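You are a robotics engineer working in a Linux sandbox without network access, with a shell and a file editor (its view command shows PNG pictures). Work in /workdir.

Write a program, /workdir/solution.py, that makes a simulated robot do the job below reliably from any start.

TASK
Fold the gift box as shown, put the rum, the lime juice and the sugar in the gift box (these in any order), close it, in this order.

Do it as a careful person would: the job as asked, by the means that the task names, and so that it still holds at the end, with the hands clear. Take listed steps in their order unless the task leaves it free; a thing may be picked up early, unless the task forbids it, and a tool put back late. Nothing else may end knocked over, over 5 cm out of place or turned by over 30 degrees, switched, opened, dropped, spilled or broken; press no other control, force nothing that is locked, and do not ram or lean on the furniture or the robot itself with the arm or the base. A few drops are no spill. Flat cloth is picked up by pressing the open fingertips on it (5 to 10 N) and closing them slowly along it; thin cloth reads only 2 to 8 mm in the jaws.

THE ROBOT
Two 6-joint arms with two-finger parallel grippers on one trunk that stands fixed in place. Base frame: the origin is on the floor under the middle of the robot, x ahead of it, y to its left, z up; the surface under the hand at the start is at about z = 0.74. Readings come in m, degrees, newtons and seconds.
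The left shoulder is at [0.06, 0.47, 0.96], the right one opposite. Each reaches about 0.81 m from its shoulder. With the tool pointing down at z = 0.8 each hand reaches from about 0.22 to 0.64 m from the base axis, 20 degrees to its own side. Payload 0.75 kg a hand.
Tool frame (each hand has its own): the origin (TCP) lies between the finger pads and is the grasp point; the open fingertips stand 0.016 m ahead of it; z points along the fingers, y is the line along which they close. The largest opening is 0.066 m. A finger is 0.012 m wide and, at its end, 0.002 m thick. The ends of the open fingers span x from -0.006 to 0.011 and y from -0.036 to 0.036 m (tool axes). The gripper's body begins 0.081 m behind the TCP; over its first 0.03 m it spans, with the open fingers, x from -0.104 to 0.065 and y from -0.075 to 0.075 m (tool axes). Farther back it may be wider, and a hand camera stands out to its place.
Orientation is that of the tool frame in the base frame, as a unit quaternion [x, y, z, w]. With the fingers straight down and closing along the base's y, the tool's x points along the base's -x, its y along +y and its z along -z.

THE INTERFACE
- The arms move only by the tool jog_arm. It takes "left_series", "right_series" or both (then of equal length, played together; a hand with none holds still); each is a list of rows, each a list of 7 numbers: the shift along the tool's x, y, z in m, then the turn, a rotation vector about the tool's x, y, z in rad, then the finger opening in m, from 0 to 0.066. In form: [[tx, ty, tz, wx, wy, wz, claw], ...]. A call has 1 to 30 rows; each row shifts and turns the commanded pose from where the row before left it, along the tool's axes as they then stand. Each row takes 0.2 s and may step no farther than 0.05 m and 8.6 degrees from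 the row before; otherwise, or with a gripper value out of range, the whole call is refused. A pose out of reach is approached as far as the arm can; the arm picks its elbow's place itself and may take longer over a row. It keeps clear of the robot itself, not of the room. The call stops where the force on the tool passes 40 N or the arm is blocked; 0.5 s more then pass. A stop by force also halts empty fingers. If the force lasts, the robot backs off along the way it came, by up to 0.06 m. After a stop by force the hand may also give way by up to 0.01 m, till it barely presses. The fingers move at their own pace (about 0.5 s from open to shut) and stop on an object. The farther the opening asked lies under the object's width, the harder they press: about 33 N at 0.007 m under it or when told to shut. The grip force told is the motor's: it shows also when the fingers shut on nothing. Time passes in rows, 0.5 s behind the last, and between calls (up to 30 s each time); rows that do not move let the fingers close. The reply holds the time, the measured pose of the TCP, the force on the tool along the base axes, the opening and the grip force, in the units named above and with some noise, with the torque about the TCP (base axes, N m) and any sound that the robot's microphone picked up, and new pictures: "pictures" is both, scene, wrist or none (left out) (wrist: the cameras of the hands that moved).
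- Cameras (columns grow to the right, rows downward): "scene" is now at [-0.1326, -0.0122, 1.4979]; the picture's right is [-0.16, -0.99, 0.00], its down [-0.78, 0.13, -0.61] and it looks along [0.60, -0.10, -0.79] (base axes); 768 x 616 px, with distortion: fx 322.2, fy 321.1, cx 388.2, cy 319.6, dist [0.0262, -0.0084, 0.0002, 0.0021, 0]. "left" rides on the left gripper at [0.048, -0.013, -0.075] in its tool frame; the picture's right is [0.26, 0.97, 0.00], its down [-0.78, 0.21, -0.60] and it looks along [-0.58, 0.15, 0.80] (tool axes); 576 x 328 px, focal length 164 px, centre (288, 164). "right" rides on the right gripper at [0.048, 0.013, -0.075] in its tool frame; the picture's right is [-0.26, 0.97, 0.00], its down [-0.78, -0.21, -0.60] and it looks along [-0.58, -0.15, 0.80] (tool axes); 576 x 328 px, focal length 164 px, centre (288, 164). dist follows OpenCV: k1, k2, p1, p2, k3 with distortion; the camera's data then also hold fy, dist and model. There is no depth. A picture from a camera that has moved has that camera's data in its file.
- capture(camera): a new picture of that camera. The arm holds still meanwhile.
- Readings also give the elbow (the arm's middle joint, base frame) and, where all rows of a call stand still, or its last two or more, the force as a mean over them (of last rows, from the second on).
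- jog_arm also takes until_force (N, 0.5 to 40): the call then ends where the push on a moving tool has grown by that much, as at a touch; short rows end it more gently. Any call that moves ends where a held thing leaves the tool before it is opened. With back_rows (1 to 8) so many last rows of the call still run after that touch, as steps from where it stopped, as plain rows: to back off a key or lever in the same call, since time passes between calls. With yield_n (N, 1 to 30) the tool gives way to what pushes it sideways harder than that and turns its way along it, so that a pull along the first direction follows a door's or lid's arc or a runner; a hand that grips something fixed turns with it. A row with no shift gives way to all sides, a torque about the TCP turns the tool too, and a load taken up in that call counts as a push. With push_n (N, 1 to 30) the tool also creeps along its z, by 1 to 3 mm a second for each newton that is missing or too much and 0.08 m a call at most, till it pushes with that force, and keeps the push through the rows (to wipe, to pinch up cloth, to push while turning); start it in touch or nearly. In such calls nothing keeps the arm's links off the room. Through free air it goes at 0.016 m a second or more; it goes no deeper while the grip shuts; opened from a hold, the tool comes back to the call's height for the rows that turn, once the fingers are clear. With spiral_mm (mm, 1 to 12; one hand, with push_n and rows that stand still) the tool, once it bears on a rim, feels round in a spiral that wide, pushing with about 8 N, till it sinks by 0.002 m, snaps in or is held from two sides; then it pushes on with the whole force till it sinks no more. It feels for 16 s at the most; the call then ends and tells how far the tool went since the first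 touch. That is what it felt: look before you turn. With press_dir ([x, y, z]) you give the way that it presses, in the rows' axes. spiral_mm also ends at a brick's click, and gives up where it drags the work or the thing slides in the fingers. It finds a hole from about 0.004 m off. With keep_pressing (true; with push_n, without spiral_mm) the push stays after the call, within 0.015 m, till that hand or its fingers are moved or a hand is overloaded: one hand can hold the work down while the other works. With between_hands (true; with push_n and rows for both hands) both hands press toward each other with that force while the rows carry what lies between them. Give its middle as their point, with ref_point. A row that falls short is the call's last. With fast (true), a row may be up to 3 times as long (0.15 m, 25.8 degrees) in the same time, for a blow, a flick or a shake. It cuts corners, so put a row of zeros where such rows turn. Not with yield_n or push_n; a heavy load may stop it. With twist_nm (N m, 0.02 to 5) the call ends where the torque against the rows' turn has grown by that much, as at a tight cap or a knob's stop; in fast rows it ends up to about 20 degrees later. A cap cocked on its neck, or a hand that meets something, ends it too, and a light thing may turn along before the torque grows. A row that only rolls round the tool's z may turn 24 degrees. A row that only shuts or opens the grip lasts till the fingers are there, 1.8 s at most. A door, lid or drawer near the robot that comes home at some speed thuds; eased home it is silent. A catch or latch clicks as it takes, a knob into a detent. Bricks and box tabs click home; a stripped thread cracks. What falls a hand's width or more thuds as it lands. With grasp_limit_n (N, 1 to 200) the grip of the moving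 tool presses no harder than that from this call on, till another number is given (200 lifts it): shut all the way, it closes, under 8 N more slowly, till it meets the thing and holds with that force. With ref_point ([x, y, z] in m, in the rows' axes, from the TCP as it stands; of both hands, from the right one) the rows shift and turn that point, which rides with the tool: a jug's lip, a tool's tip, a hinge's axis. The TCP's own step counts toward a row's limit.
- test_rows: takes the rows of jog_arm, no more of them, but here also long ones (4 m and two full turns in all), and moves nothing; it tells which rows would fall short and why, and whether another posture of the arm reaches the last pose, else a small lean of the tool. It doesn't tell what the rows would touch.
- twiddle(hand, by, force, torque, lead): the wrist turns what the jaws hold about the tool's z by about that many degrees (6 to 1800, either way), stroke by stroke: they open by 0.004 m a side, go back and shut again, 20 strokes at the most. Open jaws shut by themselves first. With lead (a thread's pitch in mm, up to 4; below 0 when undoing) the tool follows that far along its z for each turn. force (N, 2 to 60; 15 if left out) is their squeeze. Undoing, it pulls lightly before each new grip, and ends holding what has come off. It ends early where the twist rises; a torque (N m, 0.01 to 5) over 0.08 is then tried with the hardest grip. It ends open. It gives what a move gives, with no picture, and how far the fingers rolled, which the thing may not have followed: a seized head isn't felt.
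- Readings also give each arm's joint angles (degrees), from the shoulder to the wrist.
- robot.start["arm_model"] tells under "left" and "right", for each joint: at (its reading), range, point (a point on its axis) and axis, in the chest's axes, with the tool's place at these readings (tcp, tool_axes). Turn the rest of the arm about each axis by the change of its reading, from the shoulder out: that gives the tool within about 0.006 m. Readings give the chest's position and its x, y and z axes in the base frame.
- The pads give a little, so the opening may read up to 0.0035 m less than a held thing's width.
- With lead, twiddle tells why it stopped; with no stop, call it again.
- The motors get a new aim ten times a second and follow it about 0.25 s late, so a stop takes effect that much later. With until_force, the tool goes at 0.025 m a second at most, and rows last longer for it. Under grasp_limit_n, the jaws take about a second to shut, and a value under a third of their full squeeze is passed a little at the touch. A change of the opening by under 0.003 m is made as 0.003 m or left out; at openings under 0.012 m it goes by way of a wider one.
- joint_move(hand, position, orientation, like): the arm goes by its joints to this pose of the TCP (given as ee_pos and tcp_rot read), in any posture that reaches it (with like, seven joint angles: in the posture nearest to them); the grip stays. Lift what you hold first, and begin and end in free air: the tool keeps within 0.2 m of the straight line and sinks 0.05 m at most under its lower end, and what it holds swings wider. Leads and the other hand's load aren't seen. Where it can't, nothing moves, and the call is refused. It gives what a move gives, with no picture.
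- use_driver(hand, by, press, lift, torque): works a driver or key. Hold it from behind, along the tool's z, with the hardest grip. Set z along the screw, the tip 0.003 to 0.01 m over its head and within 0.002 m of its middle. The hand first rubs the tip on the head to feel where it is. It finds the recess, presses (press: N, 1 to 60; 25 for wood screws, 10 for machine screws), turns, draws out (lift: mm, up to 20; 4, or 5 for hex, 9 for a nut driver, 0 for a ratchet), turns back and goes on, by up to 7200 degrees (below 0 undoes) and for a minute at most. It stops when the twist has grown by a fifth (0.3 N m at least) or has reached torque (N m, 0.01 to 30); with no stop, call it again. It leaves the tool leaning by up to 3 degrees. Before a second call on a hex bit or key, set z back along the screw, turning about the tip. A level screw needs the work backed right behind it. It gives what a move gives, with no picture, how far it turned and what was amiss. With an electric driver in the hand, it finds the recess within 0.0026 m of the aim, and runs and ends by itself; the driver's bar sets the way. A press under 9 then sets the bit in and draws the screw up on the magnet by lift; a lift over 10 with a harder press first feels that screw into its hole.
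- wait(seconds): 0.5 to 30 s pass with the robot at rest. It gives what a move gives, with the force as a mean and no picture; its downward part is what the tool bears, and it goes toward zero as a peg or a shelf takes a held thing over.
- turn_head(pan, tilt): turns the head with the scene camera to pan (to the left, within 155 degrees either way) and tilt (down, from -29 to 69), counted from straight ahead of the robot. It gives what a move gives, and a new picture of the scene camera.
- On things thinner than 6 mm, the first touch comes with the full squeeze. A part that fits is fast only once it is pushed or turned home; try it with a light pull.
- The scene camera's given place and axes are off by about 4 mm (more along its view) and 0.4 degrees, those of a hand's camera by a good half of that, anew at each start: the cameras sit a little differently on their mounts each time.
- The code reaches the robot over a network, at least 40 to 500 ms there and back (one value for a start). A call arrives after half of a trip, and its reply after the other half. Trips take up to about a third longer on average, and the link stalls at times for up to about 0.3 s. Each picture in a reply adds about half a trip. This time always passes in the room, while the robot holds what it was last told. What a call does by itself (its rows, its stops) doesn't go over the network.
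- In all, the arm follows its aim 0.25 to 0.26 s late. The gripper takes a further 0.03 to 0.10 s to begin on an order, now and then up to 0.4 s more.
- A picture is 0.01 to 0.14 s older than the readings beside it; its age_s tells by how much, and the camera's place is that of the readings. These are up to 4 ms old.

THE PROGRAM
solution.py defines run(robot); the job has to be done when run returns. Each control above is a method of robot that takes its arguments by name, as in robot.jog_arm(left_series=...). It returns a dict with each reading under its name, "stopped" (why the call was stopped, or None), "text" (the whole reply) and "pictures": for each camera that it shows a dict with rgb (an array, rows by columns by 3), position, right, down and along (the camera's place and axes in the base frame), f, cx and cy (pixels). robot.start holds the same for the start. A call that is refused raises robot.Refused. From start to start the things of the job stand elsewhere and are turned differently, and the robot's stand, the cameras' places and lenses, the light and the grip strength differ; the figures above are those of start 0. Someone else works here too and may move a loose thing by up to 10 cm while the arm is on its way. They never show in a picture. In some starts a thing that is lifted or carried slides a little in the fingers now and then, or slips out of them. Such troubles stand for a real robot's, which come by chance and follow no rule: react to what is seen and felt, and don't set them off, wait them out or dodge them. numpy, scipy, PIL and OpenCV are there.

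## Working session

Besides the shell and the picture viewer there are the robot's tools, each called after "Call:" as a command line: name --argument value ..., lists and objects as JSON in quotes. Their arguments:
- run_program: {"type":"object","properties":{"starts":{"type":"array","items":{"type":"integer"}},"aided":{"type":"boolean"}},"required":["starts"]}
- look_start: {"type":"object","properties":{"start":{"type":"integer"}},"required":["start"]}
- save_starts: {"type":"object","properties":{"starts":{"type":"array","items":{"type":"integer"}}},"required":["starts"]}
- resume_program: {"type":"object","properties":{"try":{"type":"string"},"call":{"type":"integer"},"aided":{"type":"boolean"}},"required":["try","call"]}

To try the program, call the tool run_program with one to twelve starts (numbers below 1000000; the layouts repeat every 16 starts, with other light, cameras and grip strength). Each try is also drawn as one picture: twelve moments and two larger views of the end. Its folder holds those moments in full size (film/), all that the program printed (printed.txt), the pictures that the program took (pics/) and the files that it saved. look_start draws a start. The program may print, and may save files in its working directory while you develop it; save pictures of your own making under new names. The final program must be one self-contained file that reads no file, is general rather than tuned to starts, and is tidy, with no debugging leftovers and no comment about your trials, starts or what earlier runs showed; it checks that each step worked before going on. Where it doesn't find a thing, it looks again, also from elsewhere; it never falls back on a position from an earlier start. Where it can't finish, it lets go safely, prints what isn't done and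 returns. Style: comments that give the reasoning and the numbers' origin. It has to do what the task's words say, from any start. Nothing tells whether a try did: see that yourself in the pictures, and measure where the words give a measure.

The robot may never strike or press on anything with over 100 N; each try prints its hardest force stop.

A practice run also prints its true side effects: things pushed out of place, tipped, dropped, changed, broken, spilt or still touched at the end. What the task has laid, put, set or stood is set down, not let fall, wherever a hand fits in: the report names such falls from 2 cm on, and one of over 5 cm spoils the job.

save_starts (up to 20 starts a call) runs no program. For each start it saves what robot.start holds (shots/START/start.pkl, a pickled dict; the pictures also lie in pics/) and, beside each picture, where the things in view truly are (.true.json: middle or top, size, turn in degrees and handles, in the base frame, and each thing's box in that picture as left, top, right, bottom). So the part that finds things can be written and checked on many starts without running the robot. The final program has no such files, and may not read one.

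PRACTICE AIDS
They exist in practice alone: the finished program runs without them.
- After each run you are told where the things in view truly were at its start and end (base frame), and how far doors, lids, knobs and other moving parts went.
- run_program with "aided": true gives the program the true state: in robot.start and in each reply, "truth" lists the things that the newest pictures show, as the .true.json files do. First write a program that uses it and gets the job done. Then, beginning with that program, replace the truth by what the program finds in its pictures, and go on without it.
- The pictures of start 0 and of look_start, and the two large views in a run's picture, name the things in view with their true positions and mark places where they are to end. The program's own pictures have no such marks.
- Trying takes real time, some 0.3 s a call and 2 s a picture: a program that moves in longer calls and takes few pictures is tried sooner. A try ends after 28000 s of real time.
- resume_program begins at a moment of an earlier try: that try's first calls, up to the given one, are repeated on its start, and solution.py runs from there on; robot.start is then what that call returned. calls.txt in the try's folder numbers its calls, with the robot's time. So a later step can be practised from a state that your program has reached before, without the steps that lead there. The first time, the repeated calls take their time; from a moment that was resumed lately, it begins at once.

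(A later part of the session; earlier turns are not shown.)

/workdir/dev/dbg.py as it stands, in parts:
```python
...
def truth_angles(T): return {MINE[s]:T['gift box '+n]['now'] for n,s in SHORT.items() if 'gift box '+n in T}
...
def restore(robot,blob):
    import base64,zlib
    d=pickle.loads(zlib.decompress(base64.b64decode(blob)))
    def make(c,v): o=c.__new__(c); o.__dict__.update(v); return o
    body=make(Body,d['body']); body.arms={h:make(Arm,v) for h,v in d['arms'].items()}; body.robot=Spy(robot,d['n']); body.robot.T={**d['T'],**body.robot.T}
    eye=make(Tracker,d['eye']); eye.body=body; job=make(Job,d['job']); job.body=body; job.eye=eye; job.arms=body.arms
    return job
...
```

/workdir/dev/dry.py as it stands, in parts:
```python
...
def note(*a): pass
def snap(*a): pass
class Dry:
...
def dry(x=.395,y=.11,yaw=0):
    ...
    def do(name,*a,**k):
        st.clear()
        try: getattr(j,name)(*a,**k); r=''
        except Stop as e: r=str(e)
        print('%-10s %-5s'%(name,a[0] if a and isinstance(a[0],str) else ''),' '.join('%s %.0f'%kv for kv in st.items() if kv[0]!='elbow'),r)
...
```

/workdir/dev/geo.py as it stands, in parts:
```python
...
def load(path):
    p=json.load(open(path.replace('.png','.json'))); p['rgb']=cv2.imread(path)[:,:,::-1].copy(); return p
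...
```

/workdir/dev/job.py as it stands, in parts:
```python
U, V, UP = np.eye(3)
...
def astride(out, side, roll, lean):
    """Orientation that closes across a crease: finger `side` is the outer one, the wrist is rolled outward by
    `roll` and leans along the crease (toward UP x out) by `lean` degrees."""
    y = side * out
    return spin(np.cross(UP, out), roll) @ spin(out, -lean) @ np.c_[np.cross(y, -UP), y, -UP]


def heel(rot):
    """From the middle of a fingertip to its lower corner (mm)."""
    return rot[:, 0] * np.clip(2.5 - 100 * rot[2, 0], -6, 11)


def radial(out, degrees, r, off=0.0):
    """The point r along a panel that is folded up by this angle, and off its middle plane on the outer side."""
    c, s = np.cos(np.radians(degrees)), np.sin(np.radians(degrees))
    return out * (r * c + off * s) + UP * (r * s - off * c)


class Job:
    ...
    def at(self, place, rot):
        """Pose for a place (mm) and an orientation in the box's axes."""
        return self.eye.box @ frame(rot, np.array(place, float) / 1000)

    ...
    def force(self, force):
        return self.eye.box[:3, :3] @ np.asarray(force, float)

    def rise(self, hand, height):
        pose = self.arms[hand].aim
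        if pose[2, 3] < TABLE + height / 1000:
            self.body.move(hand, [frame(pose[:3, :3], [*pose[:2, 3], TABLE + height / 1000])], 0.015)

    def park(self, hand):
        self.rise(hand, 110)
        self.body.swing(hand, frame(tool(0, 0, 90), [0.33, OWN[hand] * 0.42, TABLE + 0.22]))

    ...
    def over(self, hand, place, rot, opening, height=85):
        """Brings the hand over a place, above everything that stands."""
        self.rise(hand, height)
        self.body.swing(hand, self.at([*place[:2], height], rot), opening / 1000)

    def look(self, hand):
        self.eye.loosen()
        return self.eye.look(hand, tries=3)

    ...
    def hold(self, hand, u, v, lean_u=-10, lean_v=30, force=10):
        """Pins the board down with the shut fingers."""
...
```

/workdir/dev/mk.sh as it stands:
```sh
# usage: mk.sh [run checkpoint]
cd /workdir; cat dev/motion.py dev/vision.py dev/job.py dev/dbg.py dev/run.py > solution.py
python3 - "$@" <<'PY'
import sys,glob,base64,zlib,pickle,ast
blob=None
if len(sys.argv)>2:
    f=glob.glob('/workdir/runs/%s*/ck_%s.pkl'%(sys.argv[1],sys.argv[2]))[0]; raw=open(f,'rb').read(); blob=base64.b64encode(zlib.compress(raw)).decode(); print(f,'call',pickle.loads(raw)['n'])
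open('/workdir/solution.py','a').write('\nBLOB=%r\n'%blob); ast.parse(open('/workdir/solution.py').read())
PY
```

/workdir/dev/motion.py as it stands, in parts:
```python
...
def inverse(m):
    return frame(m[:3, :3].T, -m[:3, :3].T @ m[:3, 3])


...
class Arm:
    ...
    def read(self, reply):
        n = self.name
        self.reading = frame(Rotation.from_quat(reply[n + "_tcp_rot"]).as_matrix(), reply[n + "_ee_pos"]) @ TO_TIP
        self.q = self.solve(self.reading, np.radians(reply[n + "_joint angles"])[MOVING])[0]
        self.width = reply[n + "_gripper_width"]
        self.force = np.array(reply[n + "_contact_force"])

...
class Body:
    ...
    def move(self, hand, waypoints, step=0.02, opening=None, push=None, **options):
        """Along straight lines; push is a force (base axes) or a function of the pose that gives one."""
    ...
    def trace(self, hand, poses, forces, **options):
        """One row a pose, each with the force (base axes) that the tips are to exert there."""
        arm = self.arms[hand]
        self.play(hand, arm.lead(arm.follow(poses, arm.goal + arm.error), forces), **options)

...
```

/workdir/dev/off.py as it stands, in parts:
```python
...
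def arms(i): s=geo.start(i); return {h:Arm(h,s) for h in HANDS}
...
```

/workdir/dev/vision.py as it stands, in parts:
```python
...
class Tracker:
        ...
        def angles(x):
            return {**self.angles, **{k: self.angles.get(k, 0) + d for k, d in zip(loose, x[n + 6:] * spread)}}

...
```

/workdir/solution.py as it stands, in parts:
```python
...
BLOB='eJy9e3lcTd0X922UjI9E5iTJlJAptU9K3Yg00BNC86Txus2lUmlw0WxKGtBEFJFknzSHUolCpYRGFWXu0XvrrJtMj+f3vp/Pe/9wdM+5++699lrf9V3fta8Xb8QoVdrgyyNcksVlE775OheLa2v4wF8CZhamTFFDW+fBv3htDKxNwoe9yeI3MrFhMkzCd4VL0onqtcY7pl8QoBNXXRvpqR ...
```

Call:
resume_program --try "074_start9" --call 439 --aided true

```text
start 9: the program ran to its end; ended at 944 s after 44 calls; force stops 0; side effects: none; picture: runs/075_start9/film.png
truly, at the start (base frame, m): gift box middle [0.406, 0.096, 0.741], turned 180.0 degrees; rum middle [0.667, 0.404, 0.751], turned 123.0 degrees; gift box inside top [0.405, 0.094, 0.743], turned 180.0 degrees; lime juice middle [0.609, -0.444, 0.75], turned 69.0 degrees; sugar middle [0.325, -0.393, 0.751], turned -136.0 degrees; gift box front wall middle [0.406, 0.219, 0.741], turned to -0.0 degrees (shut 90.0, open 0.0); gift box wall top middle [0.407, 0.249, 0.741], turned to -0.0 degrees (shut 90.0, open 0.0); gift box right front ear middle [0.288, 0.219, 0.741], turned to -0.0 degrees (shut 90.0, open 0.0); gift box inner wall middle [0.407, 0.278, 0.741], turned to -0.0 degrees (shut 90.0, open 0.0); gift box right side middle [0.287, 0.097, 0.741], turned to 0.0 degrees (shut 90.0, open 0.0); gift box left front ear middle [0.524, 0.217, 0.741], turned to -0.0 degrees (shut 90.0, open 0.0); gift box right lid wing middle [0.296, -0.148, 0.741], turned to 0.0 degrees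 (shut 90.0, open 0.0); gift box left side middle [0.524, 0.095, 0.741], turned to 0.0 degrees (shut 90.0, open 0.0); gift box lid middle [0.404, -0.145, 0.741], turned to 0.0 degrees (shut 90.0, open 0.0); gift box right back ear middle [0.287, -0.026, 0.741], turned to 0.0 degrees (shut 90.0, open 0.0); gift box back wall middle [0.405, -0.027, 0.741], turned to -0.0 degrees (shut 90.0, open 0.0)
truly, at the end (base frame, m): gift box middle [0.362, 0.079, 0.741], turned -180.0 degrees; rum middle [0.667, 0.404, 0.751], turned 123.0 degrees; lime juice middle [0.609, -0.444, 0.75], turned 69.0 degrees; sugar middle [0.325, -0.393, 0.751], turned -136.0 degrees; gift box wall top middle [0.361, 0.172, 0.795], turned to 81.6 degrees (shut 90.0, open 0.0); gift box front wall middle [0.361, 0.176, 0.768], turned to 89.5 degrees (shut 90.0, open 0.0); gift box inner wall middle [0.361, 0.169, 0.769], turned to 97.6 degrees (shut 90.0, open 0.0); gift box lid flap middle [0.361, 0.164, 0.774], turned to 88.6 degrees (shut 90.0, open 0.0); gift box back wall middle [0.363, -0.019, 0.768], turned to 88.2 degrees (shut 90.0, open 0.0); gift box left back ear middle [0.425, -0.012, 0.768], turned to 94.2 degrees (shut 90.0, open 0.0); gift box right back ear middle [0.3, -0.012, 0.768], turned to 95.1 degrees (shut 90.0, open 0.0); gift box lid middle [0.362, 0.072, 0.795], turned to 91.2 degrees (shut 90.0, open 0.0); gift box left lid wing middle [0.448, 0.077, 0.775], turned to 93.7 degrees (shut 90.0, open 0.0); gift box left side middle [0.454, 0.08, 0.768], turned to 89.6 degrees (shut 90.0, open 0.0); gift box right lid wing middle [0.276, 0.075, 0.775], turned to 93.4 degrees (shut 90.0, open 0.0); gift box right side middle [0.27, 0.078, 0.768], turned to 89.8 degrees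 (shut 90.0, open 0.0)
truly, parts that move: gift box front wall turns from 90 (shut) to 0 (open) degrees: -0 at the start, -0 to 90.4 on the way, 89.5 at the end; gift box wall top turns from 90 (shut) to 0 (open) degrees: -0 at the start, -0 to 82.8 on the way, 81.6 at the end; gift box right front ear turns from 90 (shut) to 0 (open) degrees: -0 at the start, -0 to -0 on the way, -0 at the end; gift box inner wall turns from 90 (shut) to 0 (open) degrees: -0 at the start, -0 to 99.6 on the way, 97.6 at the end; gift box right side turns from 90 (shut) to 0 (open) degrees: 0 at the start, 0 to 89.9 on the way, 89.8 at the end; gift box left front ear turns from 90 (shut) to 0 (open) degrees: -0 at the start, -0 to 90 on the way, 89.6 at the end; gift box right lid wing turns from 90 (shut) to 0 (open) degrees: 0 at the start, 0 to 161.6 on the way, 93.4 at the end; gift box left side turns from 90 (shut) to 0 (open) degrees: 0 at the start, 0 to 89.6 on the way, 89.6 at the end
 #440 FW90 WT82 IW99 fFE90 FL81 fS89 nS90 fW95 nW94 LID36 BW48 box[0.363, 0.08, 0.742] -180.0 t0
 #443 nBE101 box[0.363, 0.079, 0.741] -180.0 t0
   (84, 36.1, 2, 0) [-7.5 -8.1  3.5] #453 fBE101 LID47 BW81 box[0.363, 0.079, 0.741] 180.0 t0
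   (84, 65, 2, 3) [-7.  -9.6  7.1] #455 LID58 BW84
   (84, 85, 2, 6) [-4.9 -6.6 10. ] #457 fBE89 nBE89 LID80 BW86
   left 112 45 #459 
   left 112 80 #461 
   left 98 80 #463 
   left 83 78 #465 FL84
   left 83 70 #467 FL92
   (84, 95, 2, 10) [-5.5 -6.4 14.8] #470 FL86 LID94 BW88 box[0.362, 0.078, 0.741] -180.0 t0
   (90, 90, 5, 14) [ -7.4 -14.5  21.3] #472 fBE94 nBE94 FL89 LID92 BW91 box[0.361, 0.078, 0.741] -180.0 t0
   (90, 90, 12, 20) [ -3.5 -18.   28.8] #474 nBE98 box[0.362, 0.08, 0.741] -180.0 t0
CHECKPOINT closing 474
 #476 
 #478 nBE96 BW88 box[0.362, 0.079, 0.741] -180.0 t0
 #480 
 #483
```

```bash
cd /workdir; for r in 038 039 040 041 042 043 044 045 046 047 048 049; do echo "== $r"; cut -c1-110 runs/$r*/printed.txt | head -24; done | cut -c1-120 | head -230
```

```text
== 038
{'N': 12, 'down': 12, 'lam': 12, 'psi': 3}
('left', 180, 184, 0.5, True) touch [ 1.3 -2.3  6.4] 1.2 set [ 1.3 -1.9  5.4] 0.0 [-4.9  8.6 26. ] shut [-1.  
   3:57.7,-0.1 6:57.4,-0.2 9:57.4,-0.4 12:57.1,-0.4 14:43.1,-0.7
   held #45 box [0.404, 0.096, 0.741] 180.0 t0 nFE1
row 1 (row 1: the arm can't take that pose from this posture; short by 0.0 m and 3.0 degrees)
{'N': 12, 'down': 12, 'lam': 0.1, 'psi': 0}
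('left', 171, 201, 1.7, True) touch [-3.2  0.2  1.4] 0.4 set [-4.4  0.8  1.2] -0.4 [ 11.  -14.5  25.2] shut [-
   4:59.6,-0.5 7:59.4,-0.8 10:59.4,-0.9 14:47.0,-1.6
   held #60 box [0.402, 0.096, 0.741] 179.0 t0 nFE1
row 1 (row 1: the arm can't take that pose from this posture; short by 0.0 m and 4.0 degrees)
{'N': 12, 'down': 12, 'lam': -10, 'psi': 3}
('left', 151, 193, 1.3, True) touch [-1.2  0.9  5.2] 1.5 set [-1.1  0.3  3.3] -1.5 [-1.5  7.2 19.8] shut [-9.8
   4:32.5,-0.6
   held #71 box [0.401, 0.1, 0.742] 179.0 t0 nFE1
row 1 (row 1: the arm can't take that pose from this posture; short by 0.0 m and 3.0 degrees)
{'N': 17, 'down': 15, 'lam': -4, 'psi': 3}
('left', 181, 202, 1.4, True) touch [-1.3  1.8  2.1] 1.1 set [-1.1  1.   1.5] -1.2 [-10.1  15.4  24.4] shut [0
   5:62.2,-0.3 8:59.4,0.7 12:51.2,2.2
   held #85 box [0.411, 0.097, 0.741] 178.0 t0 nFE1 nS11
{'N': 22, 'down': 17, 'lam': -4, 'psi': 3}
('left', 177, 200, 1.7, True) touch [-1.   1.2  2.2] 1.2 set [-0.8  0.6  1.4] -1.1 [-8.3 12.  24.5] shut [0.2 
   5:60.2,0.4 9:54.3,1.1
   held #98 box [0.417, 0.095, 0.741] 177.0 t0 nFE1 nS8
 #101 box [0.423, 0.094, 0.741] 177.0 t0 nFE1
== 039
('left', 102, 116, 1.0, True) touch [1.9 0.6 2.2] 0.9 set [2.  1.  1.2] -0.0 [-4.6  2.6 18.4] shut [2.  0.8 1.
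   5:61.6,0.2 10:61.3,0.2 15:61.3,0.2 20:61.0,0.1 25:60.5,0.2 30:59.9,-0.0 35:59.6,0.1 40:58.2,-0.1 46:56.8,0.
   held #50 box [0.405, 0.097, 0.742] 179.0 t0 nFE50
 #53 box [0.407, 0.093, 0.758] 179.0 t6 nFE22 nS1
CHECKPOINT ear 53
('left', 238, 292, 7.7, True) touch [-0.8  2.3  2. ] 0.9 set [-1.2  2.4  1.4] -0.5 [-6.6  7.2 18.8] shut [0.7 
   4:60.5,-0.3 8:60.2,-0.4 12:59.9,-0.2 16:59.6,-0.4 20:59.1,-0.6 24:58.5,-1.1 29:57.4,-0.9 33:54.6,-0.8 37:52
   held #72 box [0.389, 0.078, 0.743] 172.0 t1 FW1 fFE1 nFE34 nS40 BW-1
 #75 box [0.396, 0.074, 0.742] 171.0 t0 fFE1 nFE23 nS17
== 040
   pinch [-2.4  0.1  1.5] 60.8
   rolled 57.4
   held #40 box [0.405, 0.096, 0.742] 179.0 t0 nFE47
 #44 box [0.406, 0.093, 0.742] 179.0 t0 nFE19
   look ('left', 239, 268, 0.9, True) err [3.6 2.4] 0.7
   pinch [ 1.2 -0.1  1.3] 62.7
   rolled 51.0
   held #54 box [0.407, 0.093, 0.742] 180.0 t0 nFE36 nS42
 #58 box [0.419, 0.094, 0.78] 179.0 t7 FW-6 nFE14 nS12 BW1
CHECKPOINT side 58
   hold [-1.7  4.4  8. ] [ 9.2 11.7 19.9]
stopped in row 4 (right hand): the force on the tool passed its limit at 40 N (the readings are from after the
 #65 box [0.41, 0.095, 0.741] -177.0 t0 FW1 nFE20 fBE5 nBE5 nS13 LID-2 BW2
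== 041
 #59 box [0.419, 0.094, 0.781] 179.0 t7 FW-6 nFE14 nS12 BW1
[-115.7  107.6   60. ] [-0.8  1.6 -6.8]
 #61 box [0.42, 0.092, 0.782] 179.0 t7 FW-6 nFE13 nS12 BW1
 #63 box [0.42, 0.091, 0.783] 179.0 t7 FW-6 nFE13 nS12 LID1 BW1
 #65 box [0.416, 0.093, 0.813] 179.0 t12 FW-8 nFE12 nS12 LID1
 #66 box [0.417, 0.094, 0.813] 179.0 t12 FW-8 nFE12 nS12 LID1
== 042
   pinch [-1.8  0.1  1.3] 60.8
   rolled 59.9 [-5.9  9.7 24.7]
   rolled 58.5 [-7.5 11.6 30.1]
   held #42 box [0.405, 0.096, 0.742] 180.0 t0 nFE47
 #46 box [0.407, 0.093, 0.742] 180.0 t0 nFE20
CHECKPOINT ear 46
   pinch [0.5 1.3 1.1] 61.9
   rolled 60.8 [-9.9  7.5 23. ]
   rolled 54.0 [-11.8  10.4  27.3]
   held #57 box [0.406, 0.093, 0.742] 180.0 t0 nFE37 nS43
 #61 box [0.411, 0.089, 0.742] 179.0 t0 nFE22 nS17
CHECKPOINT side 61
   hold [-1.8 -1.6 -2.6] [ 8.3  9.6 18.1]
   sweep [-2.6  3.5 -3.4]
   at 67 #74 box [0.411, 0.088, 0.741] 179.0 t0 nFE22 nS67
   at 118 #76 box [0.411, 0.088, 0.744] 179.0 t1 FW-6 WT4 nFE22 fBE1 nS108 BW1
   at 168 #78 box [0.413, 0.087, 0.741] 178.0 t0 nFE-39 fBE1 nBE-38 nS150
 #82 box [0.413, 0.087, 0.741] 178.0 t0 nFE-37 fBE1 nBE-37 nS88
CHECKPOINT side2 82
 #83 box [0.413, 0.087, 0.741] 178.0 t0 nFE-37 fBE1 nBE-37 nS88
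== 043
   hold [-1.5  2.4 -1.4] [ 5.3 -3.4 18.2]
   hold [-3.6 -1.6 -2.4] [ 2.2  1.4 13. ]
   slid [1.2 1.2 0.3] [ 1.5 -3.2 -0. ]
 #95 box [0.376, 0.095, 0.742] 178.0 t0 nFE-37 nBE-37
CHECKPOINT slid 98
   look ('left', 135, 208, 0.7, True) err [1.8 3.3] 0.9
   pinch [ 1.7 10.8  1.5] 30.2
   rolled 0.0 [-7.2  1.9 16. ]
   rolled 0.0 [-11.5   6.3  19.3]
   held #111 box [0.375, 0.097, 0.742] 179.0 t0 nFE-37 fBE1 nS88
row 1 (row 1: the arm can't take that pose from this posture; short by 0.0 m and 3.0 degrees)
 #115 box [0.377, 0.078, 0.741] 177.0 t0 nFE-37 fBE1 nS88
   look ('left', 174, 184, 3.4, True) err [2.2 7.6] 0.4
   pinch [-3.1 -0.4 -0.2] 59.4
   rolled 33.3 [-2.7 -2.4 22.2]
   rolled 0.0 [-0.7 -0.8  9.4]
   held #128 box [0.407, 0.086, 0.742] 177.0 t0 WT1 nFE-37 fBE1 nS87
 #132 box [0.367, 0.085, 0.741] 175.0 t0 nFE-37 fBE1 nS87
CHECKPOINT side 132
   hold [-2.5 -0.  -2. ] [ 5.9  8.9 16.7]
   sweep [ 7.5 -2.   3.7]
   at 53 #145 box [0.365, 0.086, 0.741] 176.0 t0 fBE1 nBE-37 nS87
   at 105 #147 box [0.365, 0.086, 0.741] 176.0 t0 nFE-37 fBE1 nBE-37 nS87
   at 158 #149 box [0.365, 0.086, 0.741] 176.0 t0 nFE-37 fBE1 nBE-37 nS87
== 044
   look ('left', 84, 194, 1.0, False) err [2.8 2.8] 0.8
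   set [-1.   0.4  1.8] 0.4
   set [-1.3  0.5  2.3] -0.1
   pinch [ 1.  12.1  1.5] 9.0
slipped
 #111 box [0.371, 0.079, 0.742] 176.0 t0 nFE-37 fBE1 nS88
== 045
   look ('left', 156, 237, 0.8, True) err [1.9 5.2] 0.9
('left', 156, 237, 0.8, True)
   -1 3 1.6 1.3 16.6 1.2 22.5 1.0 27.2
   -1 -3 1.7 1.6 13.3 1.4 19.2 1.3 22.7
   look ('left', 53, 75, 0.5, True) err [1.4 3.8] 0.7
('left', 53, 75, 0.5, True)
   1 3 1.3 1.2 17.2 1.0 23.8 0.9 27.8
   1 -3 1.5 1.4 16.6 1.3 22.6 1.2 25.1
   look ('left', 110, 137, 0.7, True) err [2.2 3.7] -0.3
('left', 110, 137, 0.7, True)
   1 3 2.3 2.2 19.3 2.2 20.6 1.9 31.8
   1 -3 2.2 2.1 19.0 2.0 24.6 1.9 30.2
== 046
   look ('left', 131, 191, 0.7, True) err [1.9 3.1] 1.0
   set [-3.2  1.3 -0.1] -0.1
   pinch [-3.3  1.3 -0. ] 64.4
   rolled 63.3 [-11.6   8.8  22.1]
   rolled 59.9 [-16.   14.8  27.4]
   held #113 box [0.376, 0.096, 0.742] 178.0 t0 fFE43 nFE-37 fBE1 nS88
 #117 box [0.377, 0.094, 0.742] 178.0 t0 fFE18 nFE-37 fBE1 nS88
   look ('left', 155, 164, 0.8, True) err [1.2 6.1] 0.6
   set [-4.   1.6  0.2] 0.2
   pinch [-4.7  1.6  0.2] 64.4
   rolled 61.0 [10.9 -6.9 -1.6]
   rolled 28.8 [-1.5 -0.4 17.6]
   held #131 box [0.368, 0.094, 0.742] -179.0 t0 fFE18 nFE-36 fBE1 fS4 nS88
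 #135 box [0.364, 0.094, 0.742] -179.0 t0 fFE18 nFE-36 fBE1 fS4 nS88
CHECKPOINT side 135
   hold [-1.4  0.7 -1.7] [ 2.5  5.  15.8]
   look ('left', 76, 113, 3.8, True) err [3.3 2.9] 0.3
   sweep [ 0.9 -0.6 -0.1]
   at 54 #148 box [0.36, 0.094, 0.741] -178.0 t0 fFE18 fBE1 nBE-37 fS46 nS87
   at 103 #150 box [0.36, 0.094, 0.741] -178.0 t0 fFE18 nFE-36 fBE1 nBE-37 fS93 nS87
   at 152 #152 box [0.36, 0.094, 0.744] -178.0 t1 FW-7 WT5 fFE17 nFE-36 nBE-37 fS115 nS87 BW1
 #156 box [0.359, 0.094, 0.741] -177.0 t0 WT1 IW1 fFE15 fBE-1 nBE-37 fS64 nS87
CHECKPOINT side2 156
   ear #161 box [0.359, 0.094, 0.741] -177.0 t0 WT1 IW1 fFE53 nFE-36 fBE-1 nBE-37 fS65 nS87
== 047
   hold [-1.1 -0.1 -1.9] [ 7.   8.3 18.5]
   sweep [4.1 0.4 4.1]
   at 57 #109 box [0.374, 0.098, 0.741] 180.0 t0 fBE1 nBE-37 nS88
   at 114 #111 box [0.374, 0.097, 0.741] 180.0 t0 nFE-37 fBE1 nBE-37 nS88
dwell 0.5 #115 box [0.374, 0.097, 0.741] 180.0 t0 fBE1 nBE-37 nS88
   look ('left', 89, 120, 1.8, True) err [1.2 3.9] 0.5
   sweep [ 5.2 -0.2  4.3]
   at 57 #123 box [0.37, 0.098, 0.741] -178.0 t0 fBE1 nBE-37 nS88
   at 114 #125 box [0.37, 0.098, 0.741] -178.0 t0 nFE-37 fBE1 nBE-37 nS88
dwell 30 #129 box [0.37, 0.098, 0.741] -178.0 t0 fBE1 nBE-37 nS88
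   look ('left', 90, 121, 2.0, True) err [0.8 3.7] 0.4
   sweep [ 4.1 -0.5  4.5]
   at 57 #137 box [0.366, 0.099, 0.741] -176.0 t0 fBE1 nBE-37 nS88
   at 114 #139 box [0.366, 0.099, 0.741] -176.0 t0 nFE-37 fBE1 nBE-37 nS88
dwell 90 #145 box [0.366, 0.099, 0.741] -176.0 t0 fBE1 nBE-37 nS88
   sweep [5.1 0.7 4.6]
   at 57 #153 box [0.363, 0.1, 0.741] -175.0 t0 fBE1 nBE-37 nS88
   at 114 #155 box [0.363, 0.1, 0.741] -175.0 t0 nFE-37 fBE1 nBE-37 nS88
dwell 240 #166 box [0.364, 0.098, 0.741] -175.0 t0 fBE1 nBE-36 nS87
 #167 box [0.364, 0.098, 0.741] -175.0 t0 fBE1 nBE-36 nS87
== 048
   hold [-1.  -0.3 -1.9] [ 8.1 12.  17.1]
   look ('left', 79, 111, 3.6, True) err [2.8 3.3] 0.1
   sweep [ 0.5 -0.3 -0.4]
   at 52 #148 box [0.361, 0.095, 0.741] -178.0 t0 fFE18 fBE1 nBE-37 fS45 nS87
   at 100 #150 box [0.361, 0.095, 0.741] -178.0 t0 fFE18 nFE-36 fBE1 nBE-37 fS92 nS87
   end #152 box [0.361, 0.095, 0.741] -178.0 t0 fFE18 nFE-36 fBE1 nBE-37 fS93 nS87
dwell 0.5 #155 box [0.361, 0.095, 0.741] -178.0 t0 fFE18 fBE1 nBE-37 fS49 nS87
   sweep [-0.8  0.1 -0.2]
   at 76 #163 box [0.361, 0.094, 0.741] -178.0 t0 fFE18 nFE-36 fBE1 nBE-37 fS78 nS87
   at 100 #165 box [0.36, 0.094, 0.742] -177.0 t0 FW-1 fFE18 nFE-36 fBE1 nBE-37 fS98 nS87
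   end #167 box [0.358, 0.094, 0.742] -177.0 t0 fFE16 nFE-36 fBE1 nBE-37 fS97 nS87
dwell 30 #170 box [0.358, 0.094, 0.741] -177.0 t0 fFE16 fBE1 nBE-37 fS57 nS87
   look ('left', 105, 139, 1.2, True) err [3.4 3. ] 0.8
   sweep [-0.2  0.   0. ]
   at 78 #178 box [0.358, 0.094, 0.741] -177.0 t0 fFE16 nFE-36 fBE1 nBE-37 fS80 nS87
   at 99 #180 box [0.358, 0.094, 0.742] -177.0 t0 fFE16 nFE-36 fBE1 nBE-37 fS98 nS87
   end #184 box [0.356, 0.094, 0.741] -176.0 t0 fFE14 nFE-36 fBE1 nBE-37 fS97 nS87
dwell 90 #187 box [0.356, 0.094, 0.741] -176.0 t0 fFE14 fBE1 nBE-37 fS57 nS87
   look ('left', 96, 140, 1.1, True) err [3.7 2.4] 0.5
   sweep [-0.   0.3  0.2]
   at 78 #195 box [0.356, 0.094, 0.741] -176.0 t0 fFE14 nFE-36 fBE1 nBE-36 fS80 nS87
   at 99 #197 box [0.356, 0.094, 0.742] -176.0 t0 fFE14 nFE-36 fBE1 nBE-36 fS98 nS87
   end #206 box [0.355, 0.094, 0.741] -175.0 t0 fFE14 nFE-36 fBE1 nBE-36 fS97 nS87
dwell 240 #209 box [0.355, 0.094, 0.741] -175.0 t0 fFE14 fBE1 nBE-36 fS57 nS87
== 049
   hold [-2.1 -0.3 -1.9] [ 9.2 13.9 17.6]
   look ('left', 78, 111, 3.7, True) err [3.6 3.3] 0.2
   sweep [ 0.7 -0.2 -0.5]
   at 86 #148 box [0.361, 0.095, 0.741] -178.0 t0 fFE18 nFE-36 fBE1 nBE-37 fS79 nS87
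   at 166 #150 box [0.359, 0.094, 0.741] -177.0 t0 fFE-15 nFE-36 fBE-14 nBE-37 fS142 nS87
   end #152 box [0.359, 0.094, 0.741] -177.0 t0 fFE-24 nFE-36 fBE-23 nBE-37 fS145 nS87
 #155 box [0.359, 0.094, 0.741] -177.0 t0 fFE-3 fBE-8 nBE-37 fS80 nS87
CHECKPOINT side2 155
   hold [ 0.  -3.4 -2. ] [ 5.7  8.7 16.7]
   look ('left', 57, 67, 2.4, True) err [2.6 5.5] 0.4
   ear 3.1 [-1.8  0.  -1.8]
   mid #167 box [0.359, 0.092, 0.742] -177.0 t1 fFE45 fBE-8 nBE-37 fS81
   end #169 box [0.359, 0.092, 0.742] -177.0 t0 fFE142 fBE-8 nBE-37 fS78
 #173 box [0.359, 0.092, 0.741] -177.0 t0 fFE75 fBE-8 nBE-37 fS80
   look ('left', 149, 297, 1.4, True) err [3.1 1.4] 0.1
   ear 2.5 [-1.6  2.  -2.8]
   mid #180 box [0.359, 0.092, 0.743] -177.0 t1 fFE75 nFE46 fBE-8 nBE-37 nS85 BW1
   end #182 box [0.359, 0.092, 0.741] -177.0 t0 fFE75 nFE138 fBE-8 nBE-37 nS83
 #186 box [0.359, 0.092, 0.741] -177.0 t0 nFE73 fBE-8 nBE-37 fS80 nS86
CHECKPOINT front 189
   hold [-0.5  0.2 -0.9] [ 5.4 -3.8 15.9]
   ear 4.2 [-0.5  0.9 -1.9]
   mid #201 box [0.359, 0.089, 0.742] -178.0 t0 fFE75 nFE73 fBE40 fS87 nS86 BW-1
   end #203 box [0.359, 0.089, 0.742] -178.0 t0 nFE73 fBE143 nBE-37 fS79 nS86
```

View /workdir/runs/075_start9/film.png

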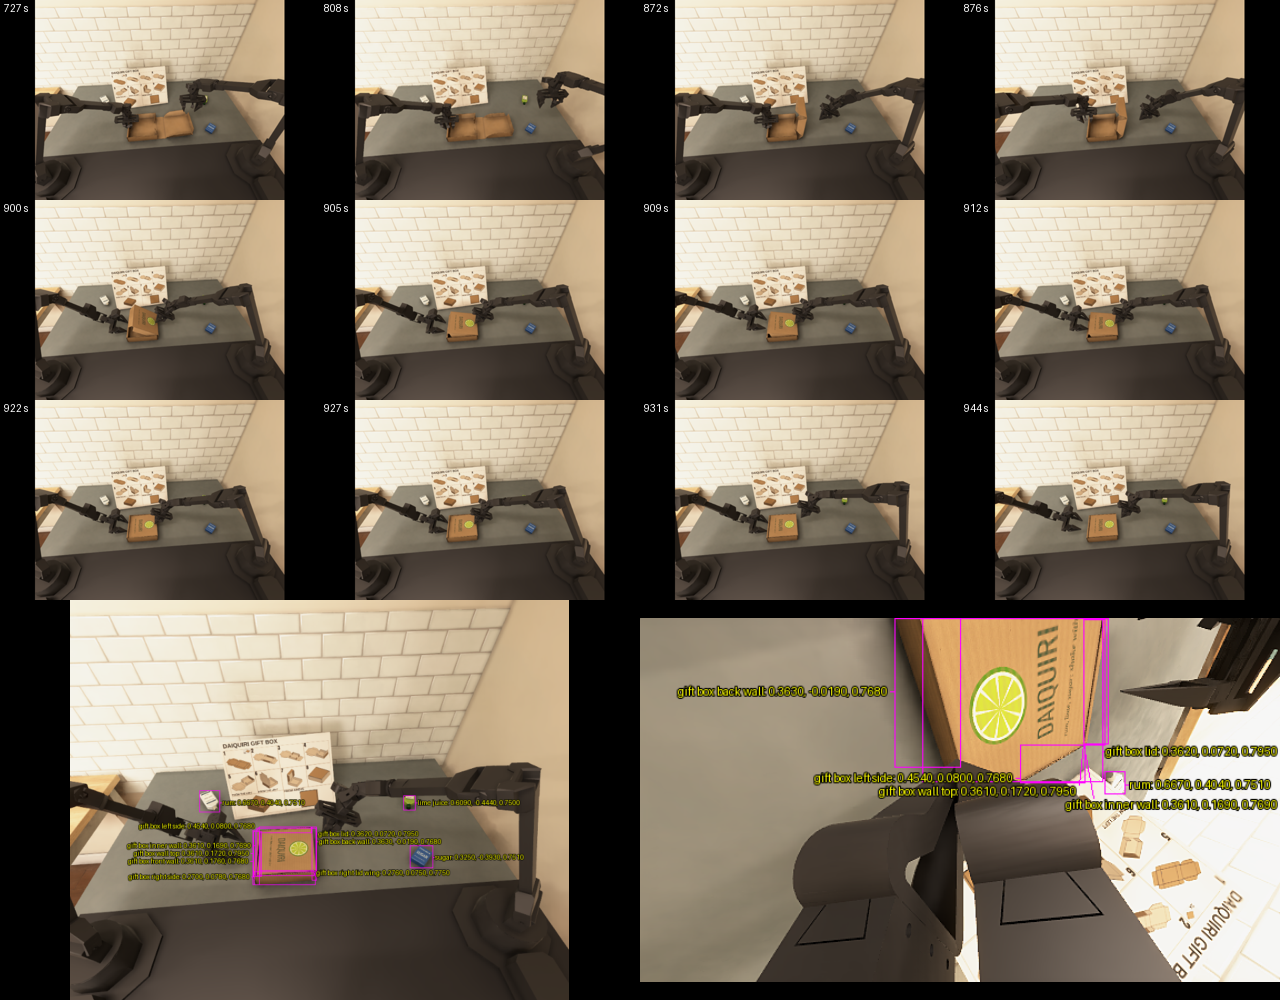

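```bash
cd /workdir; cp dev/job.py dev/job_v075.py; cat >> dev/job.py <<'EOF'

    def lift_edge(self, hand, crease, out, width, side, upto, roll=5, lean=0.0, press=9):
        """Folds a flat panel up: friction on the outer finger's inner face lifts its edge."""
        body, crease = self.body, np.array([*crease, 1.5])

        def pose(angle, shift=np.zeros(3)):
            rho = np.interp(angle, [50, 130], [roll, 0])
            rot = astride(out, side, rho, lean)
            inset = np.interp(angle, [20, 70], [0, 11])
            tip = radial(out, angle, width, 1.5) - inset * radial(out, max(angle, 90 - rho), 1)
            return self.at(crease + tip + shift - heel(rot) - 33 * side * rot[:, 1], rot)

        def push(angle):
            return self.force(radial(out, angle + 90, 1.2 + angle / 40) - out * np.interp(angle, [15, 50], [press, 0]))

        first = inverse(self.eye.box) @ pose(0, 10 * out)
        self.over(hand, first[:3, 3] * 1000, first[:3, :3], 66, 90)
        body.move(hand, [pose(0, 10 * out + 30 * UP)], 0.012)
        self.look(hand)
        body.move(hand, [pose(0, 10 * out + 8 * UP)], 0.008)
        body.move(hand, [pose(0, 8 * out)], 0.003, push=-4 * UP)
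        body.move(hand, [pose(0)], 0.003, push=-4 * UP)
        note('down', 1000 * (self.arms[hand].pose - pose(0))[:3, 3])
        body.trace(hand, [pose(0)] * 4, [self.force(-4 * UP - s * press * out) for s in (0.3, 0.6, 1, 1)])
        note('pressed', 1000 * (self.arms[hand].pose - pose(0))[:3, 3], self.arms[hand].force)
        for part in np.array_split(np.arange(0, upto + 1, 2)[1:], 4):
            body.trace(hand, [pose(a) for a in part], [push(a) for a in part])
            snap(body, '   at %.0f %s' % (part[-1], 1000 * (self.arms[hand].pose - pose(part[-1]))[:3, 3]), hand)
        body.move(hand, [pose(upto, 25 * out), pose(upto, 25 * out + 30 * UP)], 0.01)
        self.rise(hand, 85)
EOF
cat > dev/run.py <<'EOF'
def run(robot):
    j=restore(robot,BLOB); b=j.body
    def true(): snap(b); j.eye.angles.update(truth_angles(b.robot.T))
    try:
        true(); j.hold('right',-10,-60,force=16)
        j.lift_edge('left',(-91.5,40),-U,53.2,1,64,5,-20); true()
        j.hold('right',10,-60,force=16)
        j.lift_edge('left',(91.5,40),U,53.2,-1,64,5,20); true()
        j.park('right'); j.hold('left',0,-162,0,35,16)
        for su in (-1,1):
            j.lift_edge('right',(su*87.2,-270),su*U,45.2,su,64,5,-su*12); true()
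        j.lift_edge('right',(0,-332.6),-V,44,-1,64,5,0); true()
    except Stop as e: print(e); snap(b,'','right'); snap(b)
EOF
sh dev/mk.sh 037 cal
cat > /tmp/d.py <<'EOF'
exec(open('/workdir/dev/dry.py').read())
j=dry(.406,.096,0)
j.do('hold','right',-10,-60)
for side in (1,-1): j.do('lift_edge','left',(-91.5,40),-U,53.2,side,64,5,-20)
j.do('hold','right',10,-60)
for side in (1,-1): j.do('lift_edge','left',(91.5,40),U,53.2,side,64,5,20)
j.park('right'); j.do('hold','left',0,-162,0,35)
for su in (-1,1): j.do('lift_edge','right',(su*87.2,-270),su*U,45.2,su,64,5,-su*12)
j.do('lift_edge','right',(0,-332.6),-V,44,-1,64,5,0)
EOF
python3 /tmp/d.py
```

```text
/workdir/runs/037_start9/ck_cal.pkl call 31
hold       right hands 314 table 48 plate 153 -card -448 straight 76 J5 26 limit 20 
lift_edge  left  hands 62 table 56 plate 24 -card -315 straight 117 J5 15 limit 44 
lift_edge  left  hands 35 table 66 plate 24 -card -314 straight 116 J5 15 limit 44 
hold       right hands 44 table 48 plate 153 -card -468 straight 72 J5 28 limit 18 
lift_edge  left  hands 45 table 66 plate 70 -card -560 straight 56 J5 30 limit 14 
lift_edge  left  hands 70 table 56 plate 245 -card -561 straight 57 J5 56 limit 14 
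hold       left  hands 296 table 39 plate 173 -card -500 straight 64 J5 37 limit 13 
lift_edge  right hands 68 table 74 plate 35 -card -324 straight 117 J5 20 limit 45 
lift_edge  right hands 65 table 74 plate 77 -card -545 straight 63 J5 37 limit 18 
lift_edge  right hands 85 table 88 plate 173 -card -486 straight 68 J5 38 limit 28 
```

Call:
resume_program --try "037_start9" --call 31 --aided true

```text
start 9: the program ran to its end; ended at 230 s after 110 calls; force stops 0; side effects: kit box lid is still touched; picture: runs/076_start9/film.png
truly, at the start (base frame, m): gift box middle [0.406, 0.096, 0.741], turned 180.0 degrees; rum middle [0.667, 0.404, 0.751], turned 123.0 degrees; gift box inside top [0.405, 0.094, 0.743], turned 180.0 degrees; lime juice middle [0.609, -0.444, 0.75], turned 69.0 degrees; sugar middle [0.325, -0.393, 0.751], turned -136.0 degrees; gift box front wall middle [0.406, 0.219, 0.741], turned to -0.0 degrees (shut 90.0, open 0.0); gift box wall top middle [0.407, 0.249, 0.741], turned to -0.0 degrees (shut 90.0, open 0.0); gift box right front ear middle [0.288, 0.219, 0.741], turned to -0.0 degrees (shut 90.0, open 0.0); gift box inner wall middle [0.407, 0.278, 0.741], turned to -0.0 degrees (shut 90.0, open 0.0); gift box right side middle [0.287, 0.097, 0.741], turned to 0.0 degrees (shut 90.0, open 0.0); gift box left front ear middle [0.524, 0.217, 0.741], turned to -0.0 degrees (shut 90.0, open 0.0); gift box right lid wing middle [0.296, -0.148, 0.741], turned to 0.0 degrees (shut 90.0, open 0.0); gift box left side middle [0.524, 0.095, 0.741], turned to 0.0 degrees (shut 90.0, open 0.0); gift box lid middle [0.404, -0.145, 0.741], turned to 0.0 degrees (shut 90.0, open 0.0); gift box right back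 ear middle [0.287, -0.026, 0.741], turned to 0.0 degrees (shut 90.0, open 0.0); gift box back wall middle [0.405, -0.027, 0.741], turned to -0.0 degrees (shut 90.0, open 0.0)
truly, at the end (base frame, m): gift box middle [0.399, 0.092, 0.742], turned -179.0 degrees; rum middle [0.667, 0.404, 0.751], turned 123.0 degrees; gift box inside top [0.399, 0.09, 0.743], turned -179.0 degrees; lime juice middle [0.609, -0.444, 0.75], turned 69.0 degrees; sugar middle [0.325, -0.393, 0.751], turned -136.0 degrees; gift box back wall middle [0.4, -0.031, 0.741], turned to -0.1 degrees (shut 90.0, open 0.0); gift box lid middle [0.401, -0.149, 0.741], turned to 0.2 degrees (shut 90.0, open 0.0); gift box lid flap middle [0.402, -0.263, 0.744], turned to 7.3 degrees (shut 90.0, open 0.0); gift box left back ear middle [0.518, -0.029, 0.742], turned to 0.4 degrees (shut 90.0, open 0.0); gift box right back ear middle [0.282, -0.032, 0.742], turned to 0.1 degrees (shut 90.0, open 0.0); gift box left lid wing middle [0.509, -0.152, 0.742], turned to 0.4 degrees (shut 90.0, open 0.0); gift box right lid wing middle [0.293, -0.154, 0.742], turned to 0.7 degrees (shut 90.0, open 0.0); gift box left side middle [0.517, 0.093, 0.742], turned to 0.1 degrees (shut 90.0, open 0.0); gift box right side middle [0.28, 0.09, 0.742], turned to 0.4 degrees (shut 90.0, open 0.0); gift box front wall middle [0.397, 0.215, 0.742], turned to 0.2 degrees (shut 90.0, open 0.0); gift box left front ear middle [0.515, 0.216, 0.742], turned to 0.0 degrees (shut 90.0, open 0.0)
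truly, parts that move: gift box front wall turns from 90 (shut) to 0 (open) degrees: -0 at the start, -0 to 0.4 on the way, 0.2 at the end; gift box wall top turns from 90 (shut) to 0 (open) degrees: -0 at the start, -0 to -0 on the way, -0 at the end; gift box right front ear turns from 90 (shut) to 0 (open) degrees: -0 at the start, -0 to -0 on the way, 0 at the end; gift box inner wall turns from 90 (shut) to 0 (open) degrees: -0 at the start, -0 to -0 on the way, -0 at the end; gift box right side turns from 90 (shut) to 0 (open) degrees: 0 at the start, 0 to 0.7 on the way, 0.4 at the end; gift box left front ear turns from 90 (shut) to 0 (open) degrees: -0 at the start, -0 to 0.1 on the way, 0 at the end; gift box right lid wing turns from 90 (shut) to 0 (open) degrees: 0 at the start, 0 to 10.8 on the way, 0.7 at the end; gift box left side turns from 90 (shut) to 0 (open) degrees: 0 at the start, 0 to 7.6 on the way, 0.1 at the end
 #32 box[0.406, 0.096, 0.741] 180.0 t0
   hold [-1.6  0.4 -2.2] [11.8 15.9 26.4]
   down [-12.7   1.   -1.9]
   pressed [ 1.7 -2.8  1.6] [-13.    5.1   2.3]
   at 16 [17.5 -7.   9.5] #45 box[0.408, 0.095, 0.741] 178.0 t0
   at 32 [10.6 -5.6  6.4] #47 
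   at 48 [ 4.1 -3.5  3.4] #49 
   at 64 [ 4.4 -3.8  3.7] #51 box[0.408, 0.094, 0.741] 178.0 t0
 #54 
   hold [-0.2 -1.1 -2.5] [ 8.4 11.1 23.5]
   look ('left', 137, 147, 1.5, True) err [1.2 4.6] 1.2
   down [ 2.2  2.6 -1.4]
   pressed [-1.5  2.9 -1.3] [21.3 -5.9 10.1]
   at 16 [-5.   6.  -7.9] #69 fS8 box[0.403, 0.092, 0.741] 180.0 t0
   at 32 [-10.8  -1.6  -9. ] #71 fS0 box[0.402, 0.092, 0.741] -180.0 t0
   at 48 [-4.8 -0.8 -4.8] #73 
   at 64 [-5.5 -0.1 -5.5] #75 
 #78 
   hold [-1.  -1.2  0.2] [ 12.7 -16.1  23.8]
   look ('right', 47, 78, 1.0, True) err [8.1 7.1] -0.1
   down [-11.3  -3.1  -3. ]
   pressed [ 0.9 -1.  -0.3] [-15.   -6.8   1.5]
   at 16 [ 1.3 -1.2 -2. ] #94 nW11 LID2 box[0.4, 0.09, 0.742] -179.0 t0
   at 32 [10.5  2.4  7. ] #96 nW0 LID0 box[0.399, 0.09, 0.742] -179.0 t0
   at 48 [5.1 0.8 3.8] #98 
   at 64 [3.6 0.8 2.1] #100 
 #103 
   look ('right', 83, 120, 1.9, True) err [6.2 1.4] -0.2
   down [ 2.2 -2.5 -2.9]
   pressed [-2.6 -3.5 -2.3] [14.8  1.4 10.6]
   at 16 [-5.2 -5.9 -7.3] #113 fW7 box[0.4, 0.09, 0.742] -180.0 t0
   at 32 [-1.4 -5.5 -5.5] #115 fW10 LID6 box[0.401, 0.09, 0.742] 180.0 t0
   at 48 [-2.5  1.2 -1.7] #117 fW0 LID0
   at 64 [-2.1 -0.2 -2.6] #119 
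 #122 
   down [ -4.1 -11.4  -2.6]
   pressed [-2.6 -0.3 -1.4] [-11.6 -16.6   0.1]
   at 16 [ 0.1  0.1 -1.3] #132 FL10 box[0.399, 0.091, 0.742] -180.0 t0
   at 32 [ 0.8 -3.8 -0.2] #134 FL12 LID4 box[0.399, 0.092, 0.742] -179.0 t0
   at 48 [  0.8 -10.8  -2. ] #136 
   at 64 [1.  2.9 2. ] #138 FL7 LID0
 #141
```

```bash
cd /workdir; cp dev/job_v075.py dev/job.py; python3 - <<'EOF'
import glob
from PIL import Image,ImageDraw
W=Image.new('RGB',(480*4,250*4))
for s in range(16):
    f=glob.glob('shots/%d/pics/*scene.png'%s)[0]
    im=Image.open(f).convert('RGB').crop((70,170,710,503)).resize((480,250),Image.LANCZOS); ImageDraw.Draw(im).text((3,3),str(s),fill=(255,0,0),font_size=18)
    W.paste(im,(480*(s%4),250*(s//4)))
W.save('/tmp/a.png')
import json
for s in range(16):
    d=json.load(open(glob.glob('shots/%d/pics/*scene*.true.json'%s)[0]))['things']; T={t['name']:t for t in d}
    for f in glob.glob('shots/%d/pics/*.true.json'%s):
        for t in json.load(open(f))['things']: T.setdefault(t['name'],t)
    print(s,*['%s(%.3f,%.3f,%d)%s'%(n[:4],*T[n]['centre'][:2],T[n]['yaw'],'' if n in [t['name'] for t in d] else '*') if n in T else n+' -' for n in ('gift box','rum','lime juice','sugar','leaflet')])
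EOF
```

```text
0 gift(0.375,-0.069,-167) rum(0.313,0.324,140) lime(0.274,-0.440,-178) suga(0.512,-0.509,-35) leaflet -
1 gift(0.311,0.087,-170) rum(0.401,0.343,69) lime(0.532,-0.341,23) suga(0.294,-0.395,91) leaflet -
2 gift(0.467,0.046,-170) rum(0.461,0.421,130) lime(0.501,-0.428,-160) suga(0.352,-0.358,93) leaflet -
3 gift(0.406,0.180,-170) rum(0.437,0.473,61) lime(0.546,-0.368,36) suga(0.319,-0.218,-130) leaflet -
4 gift(0.354,0.116,-160) rum(0.667,0.346,132) lime(0.549,-0.358,116) suga(0.424,-0.319,-66) leaflet -
5 gift(0.308,0.027,162) rum(0.582,0.317,-109) lime(0.564,-0.332,-9) suga(0.340,-0.358,-97) leaflet -
6 gift(0.310,-0.081,162) rum(0.446,0.311,176) lime(0.476,-0.393,-163) suga(0.368,-0.460,-113) leaflet -
7 gift(0.445,0.128,160) rum(0.425,0.418,18) lime(0.710,-0.382,52) suga(0.423,-0.338,54) leaflet -
8 gift(0.431,0.099,146) rum(0.298,0.509,49) lime(0.480,-0.233,-150) suga(0.364,-0.393,-129) leaflet -
9 gift(0.406,0.096,180) rum(0.667,0.404,123) lime(0.609,-0.444,69) suga(0.325,-0.393,-136) leaflet -
10 gift(0.432,0.045,157) rum(0.528,0.478,-114) lime(0.513,-0.306,28) suga(0.296,-0.397,179) leaflet -
11 gift(0.338,0.080,161) rum(0.363,0.434,-108) lime(0.547,-0.469,-152) suga(0.403,-0.423,-164) leaflet -
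12 gift(0.366,0.044,153) rum(0.598,0.412,-18) lime(0.479,-0.361,154) suga(0.292,-0.407,14) leaflet -
13 gift(0.405,0.076,163) rum(0.378,0.393,42) lime(0.505,-0.307,105) suga(0.287,-0.418,164) leaflet -
14 gift(0.340,0.096,-155) rum(0.304,0.400,-36) lime(0.560,-0.338,31) suga(0.362,-0.371,12) leaflet -
15 gift(0.399,0.014,157) rum(0.544,0.342,46) lime(0.417,-0.416,27) suga(0.387,-0.548,169) leaflet -
```

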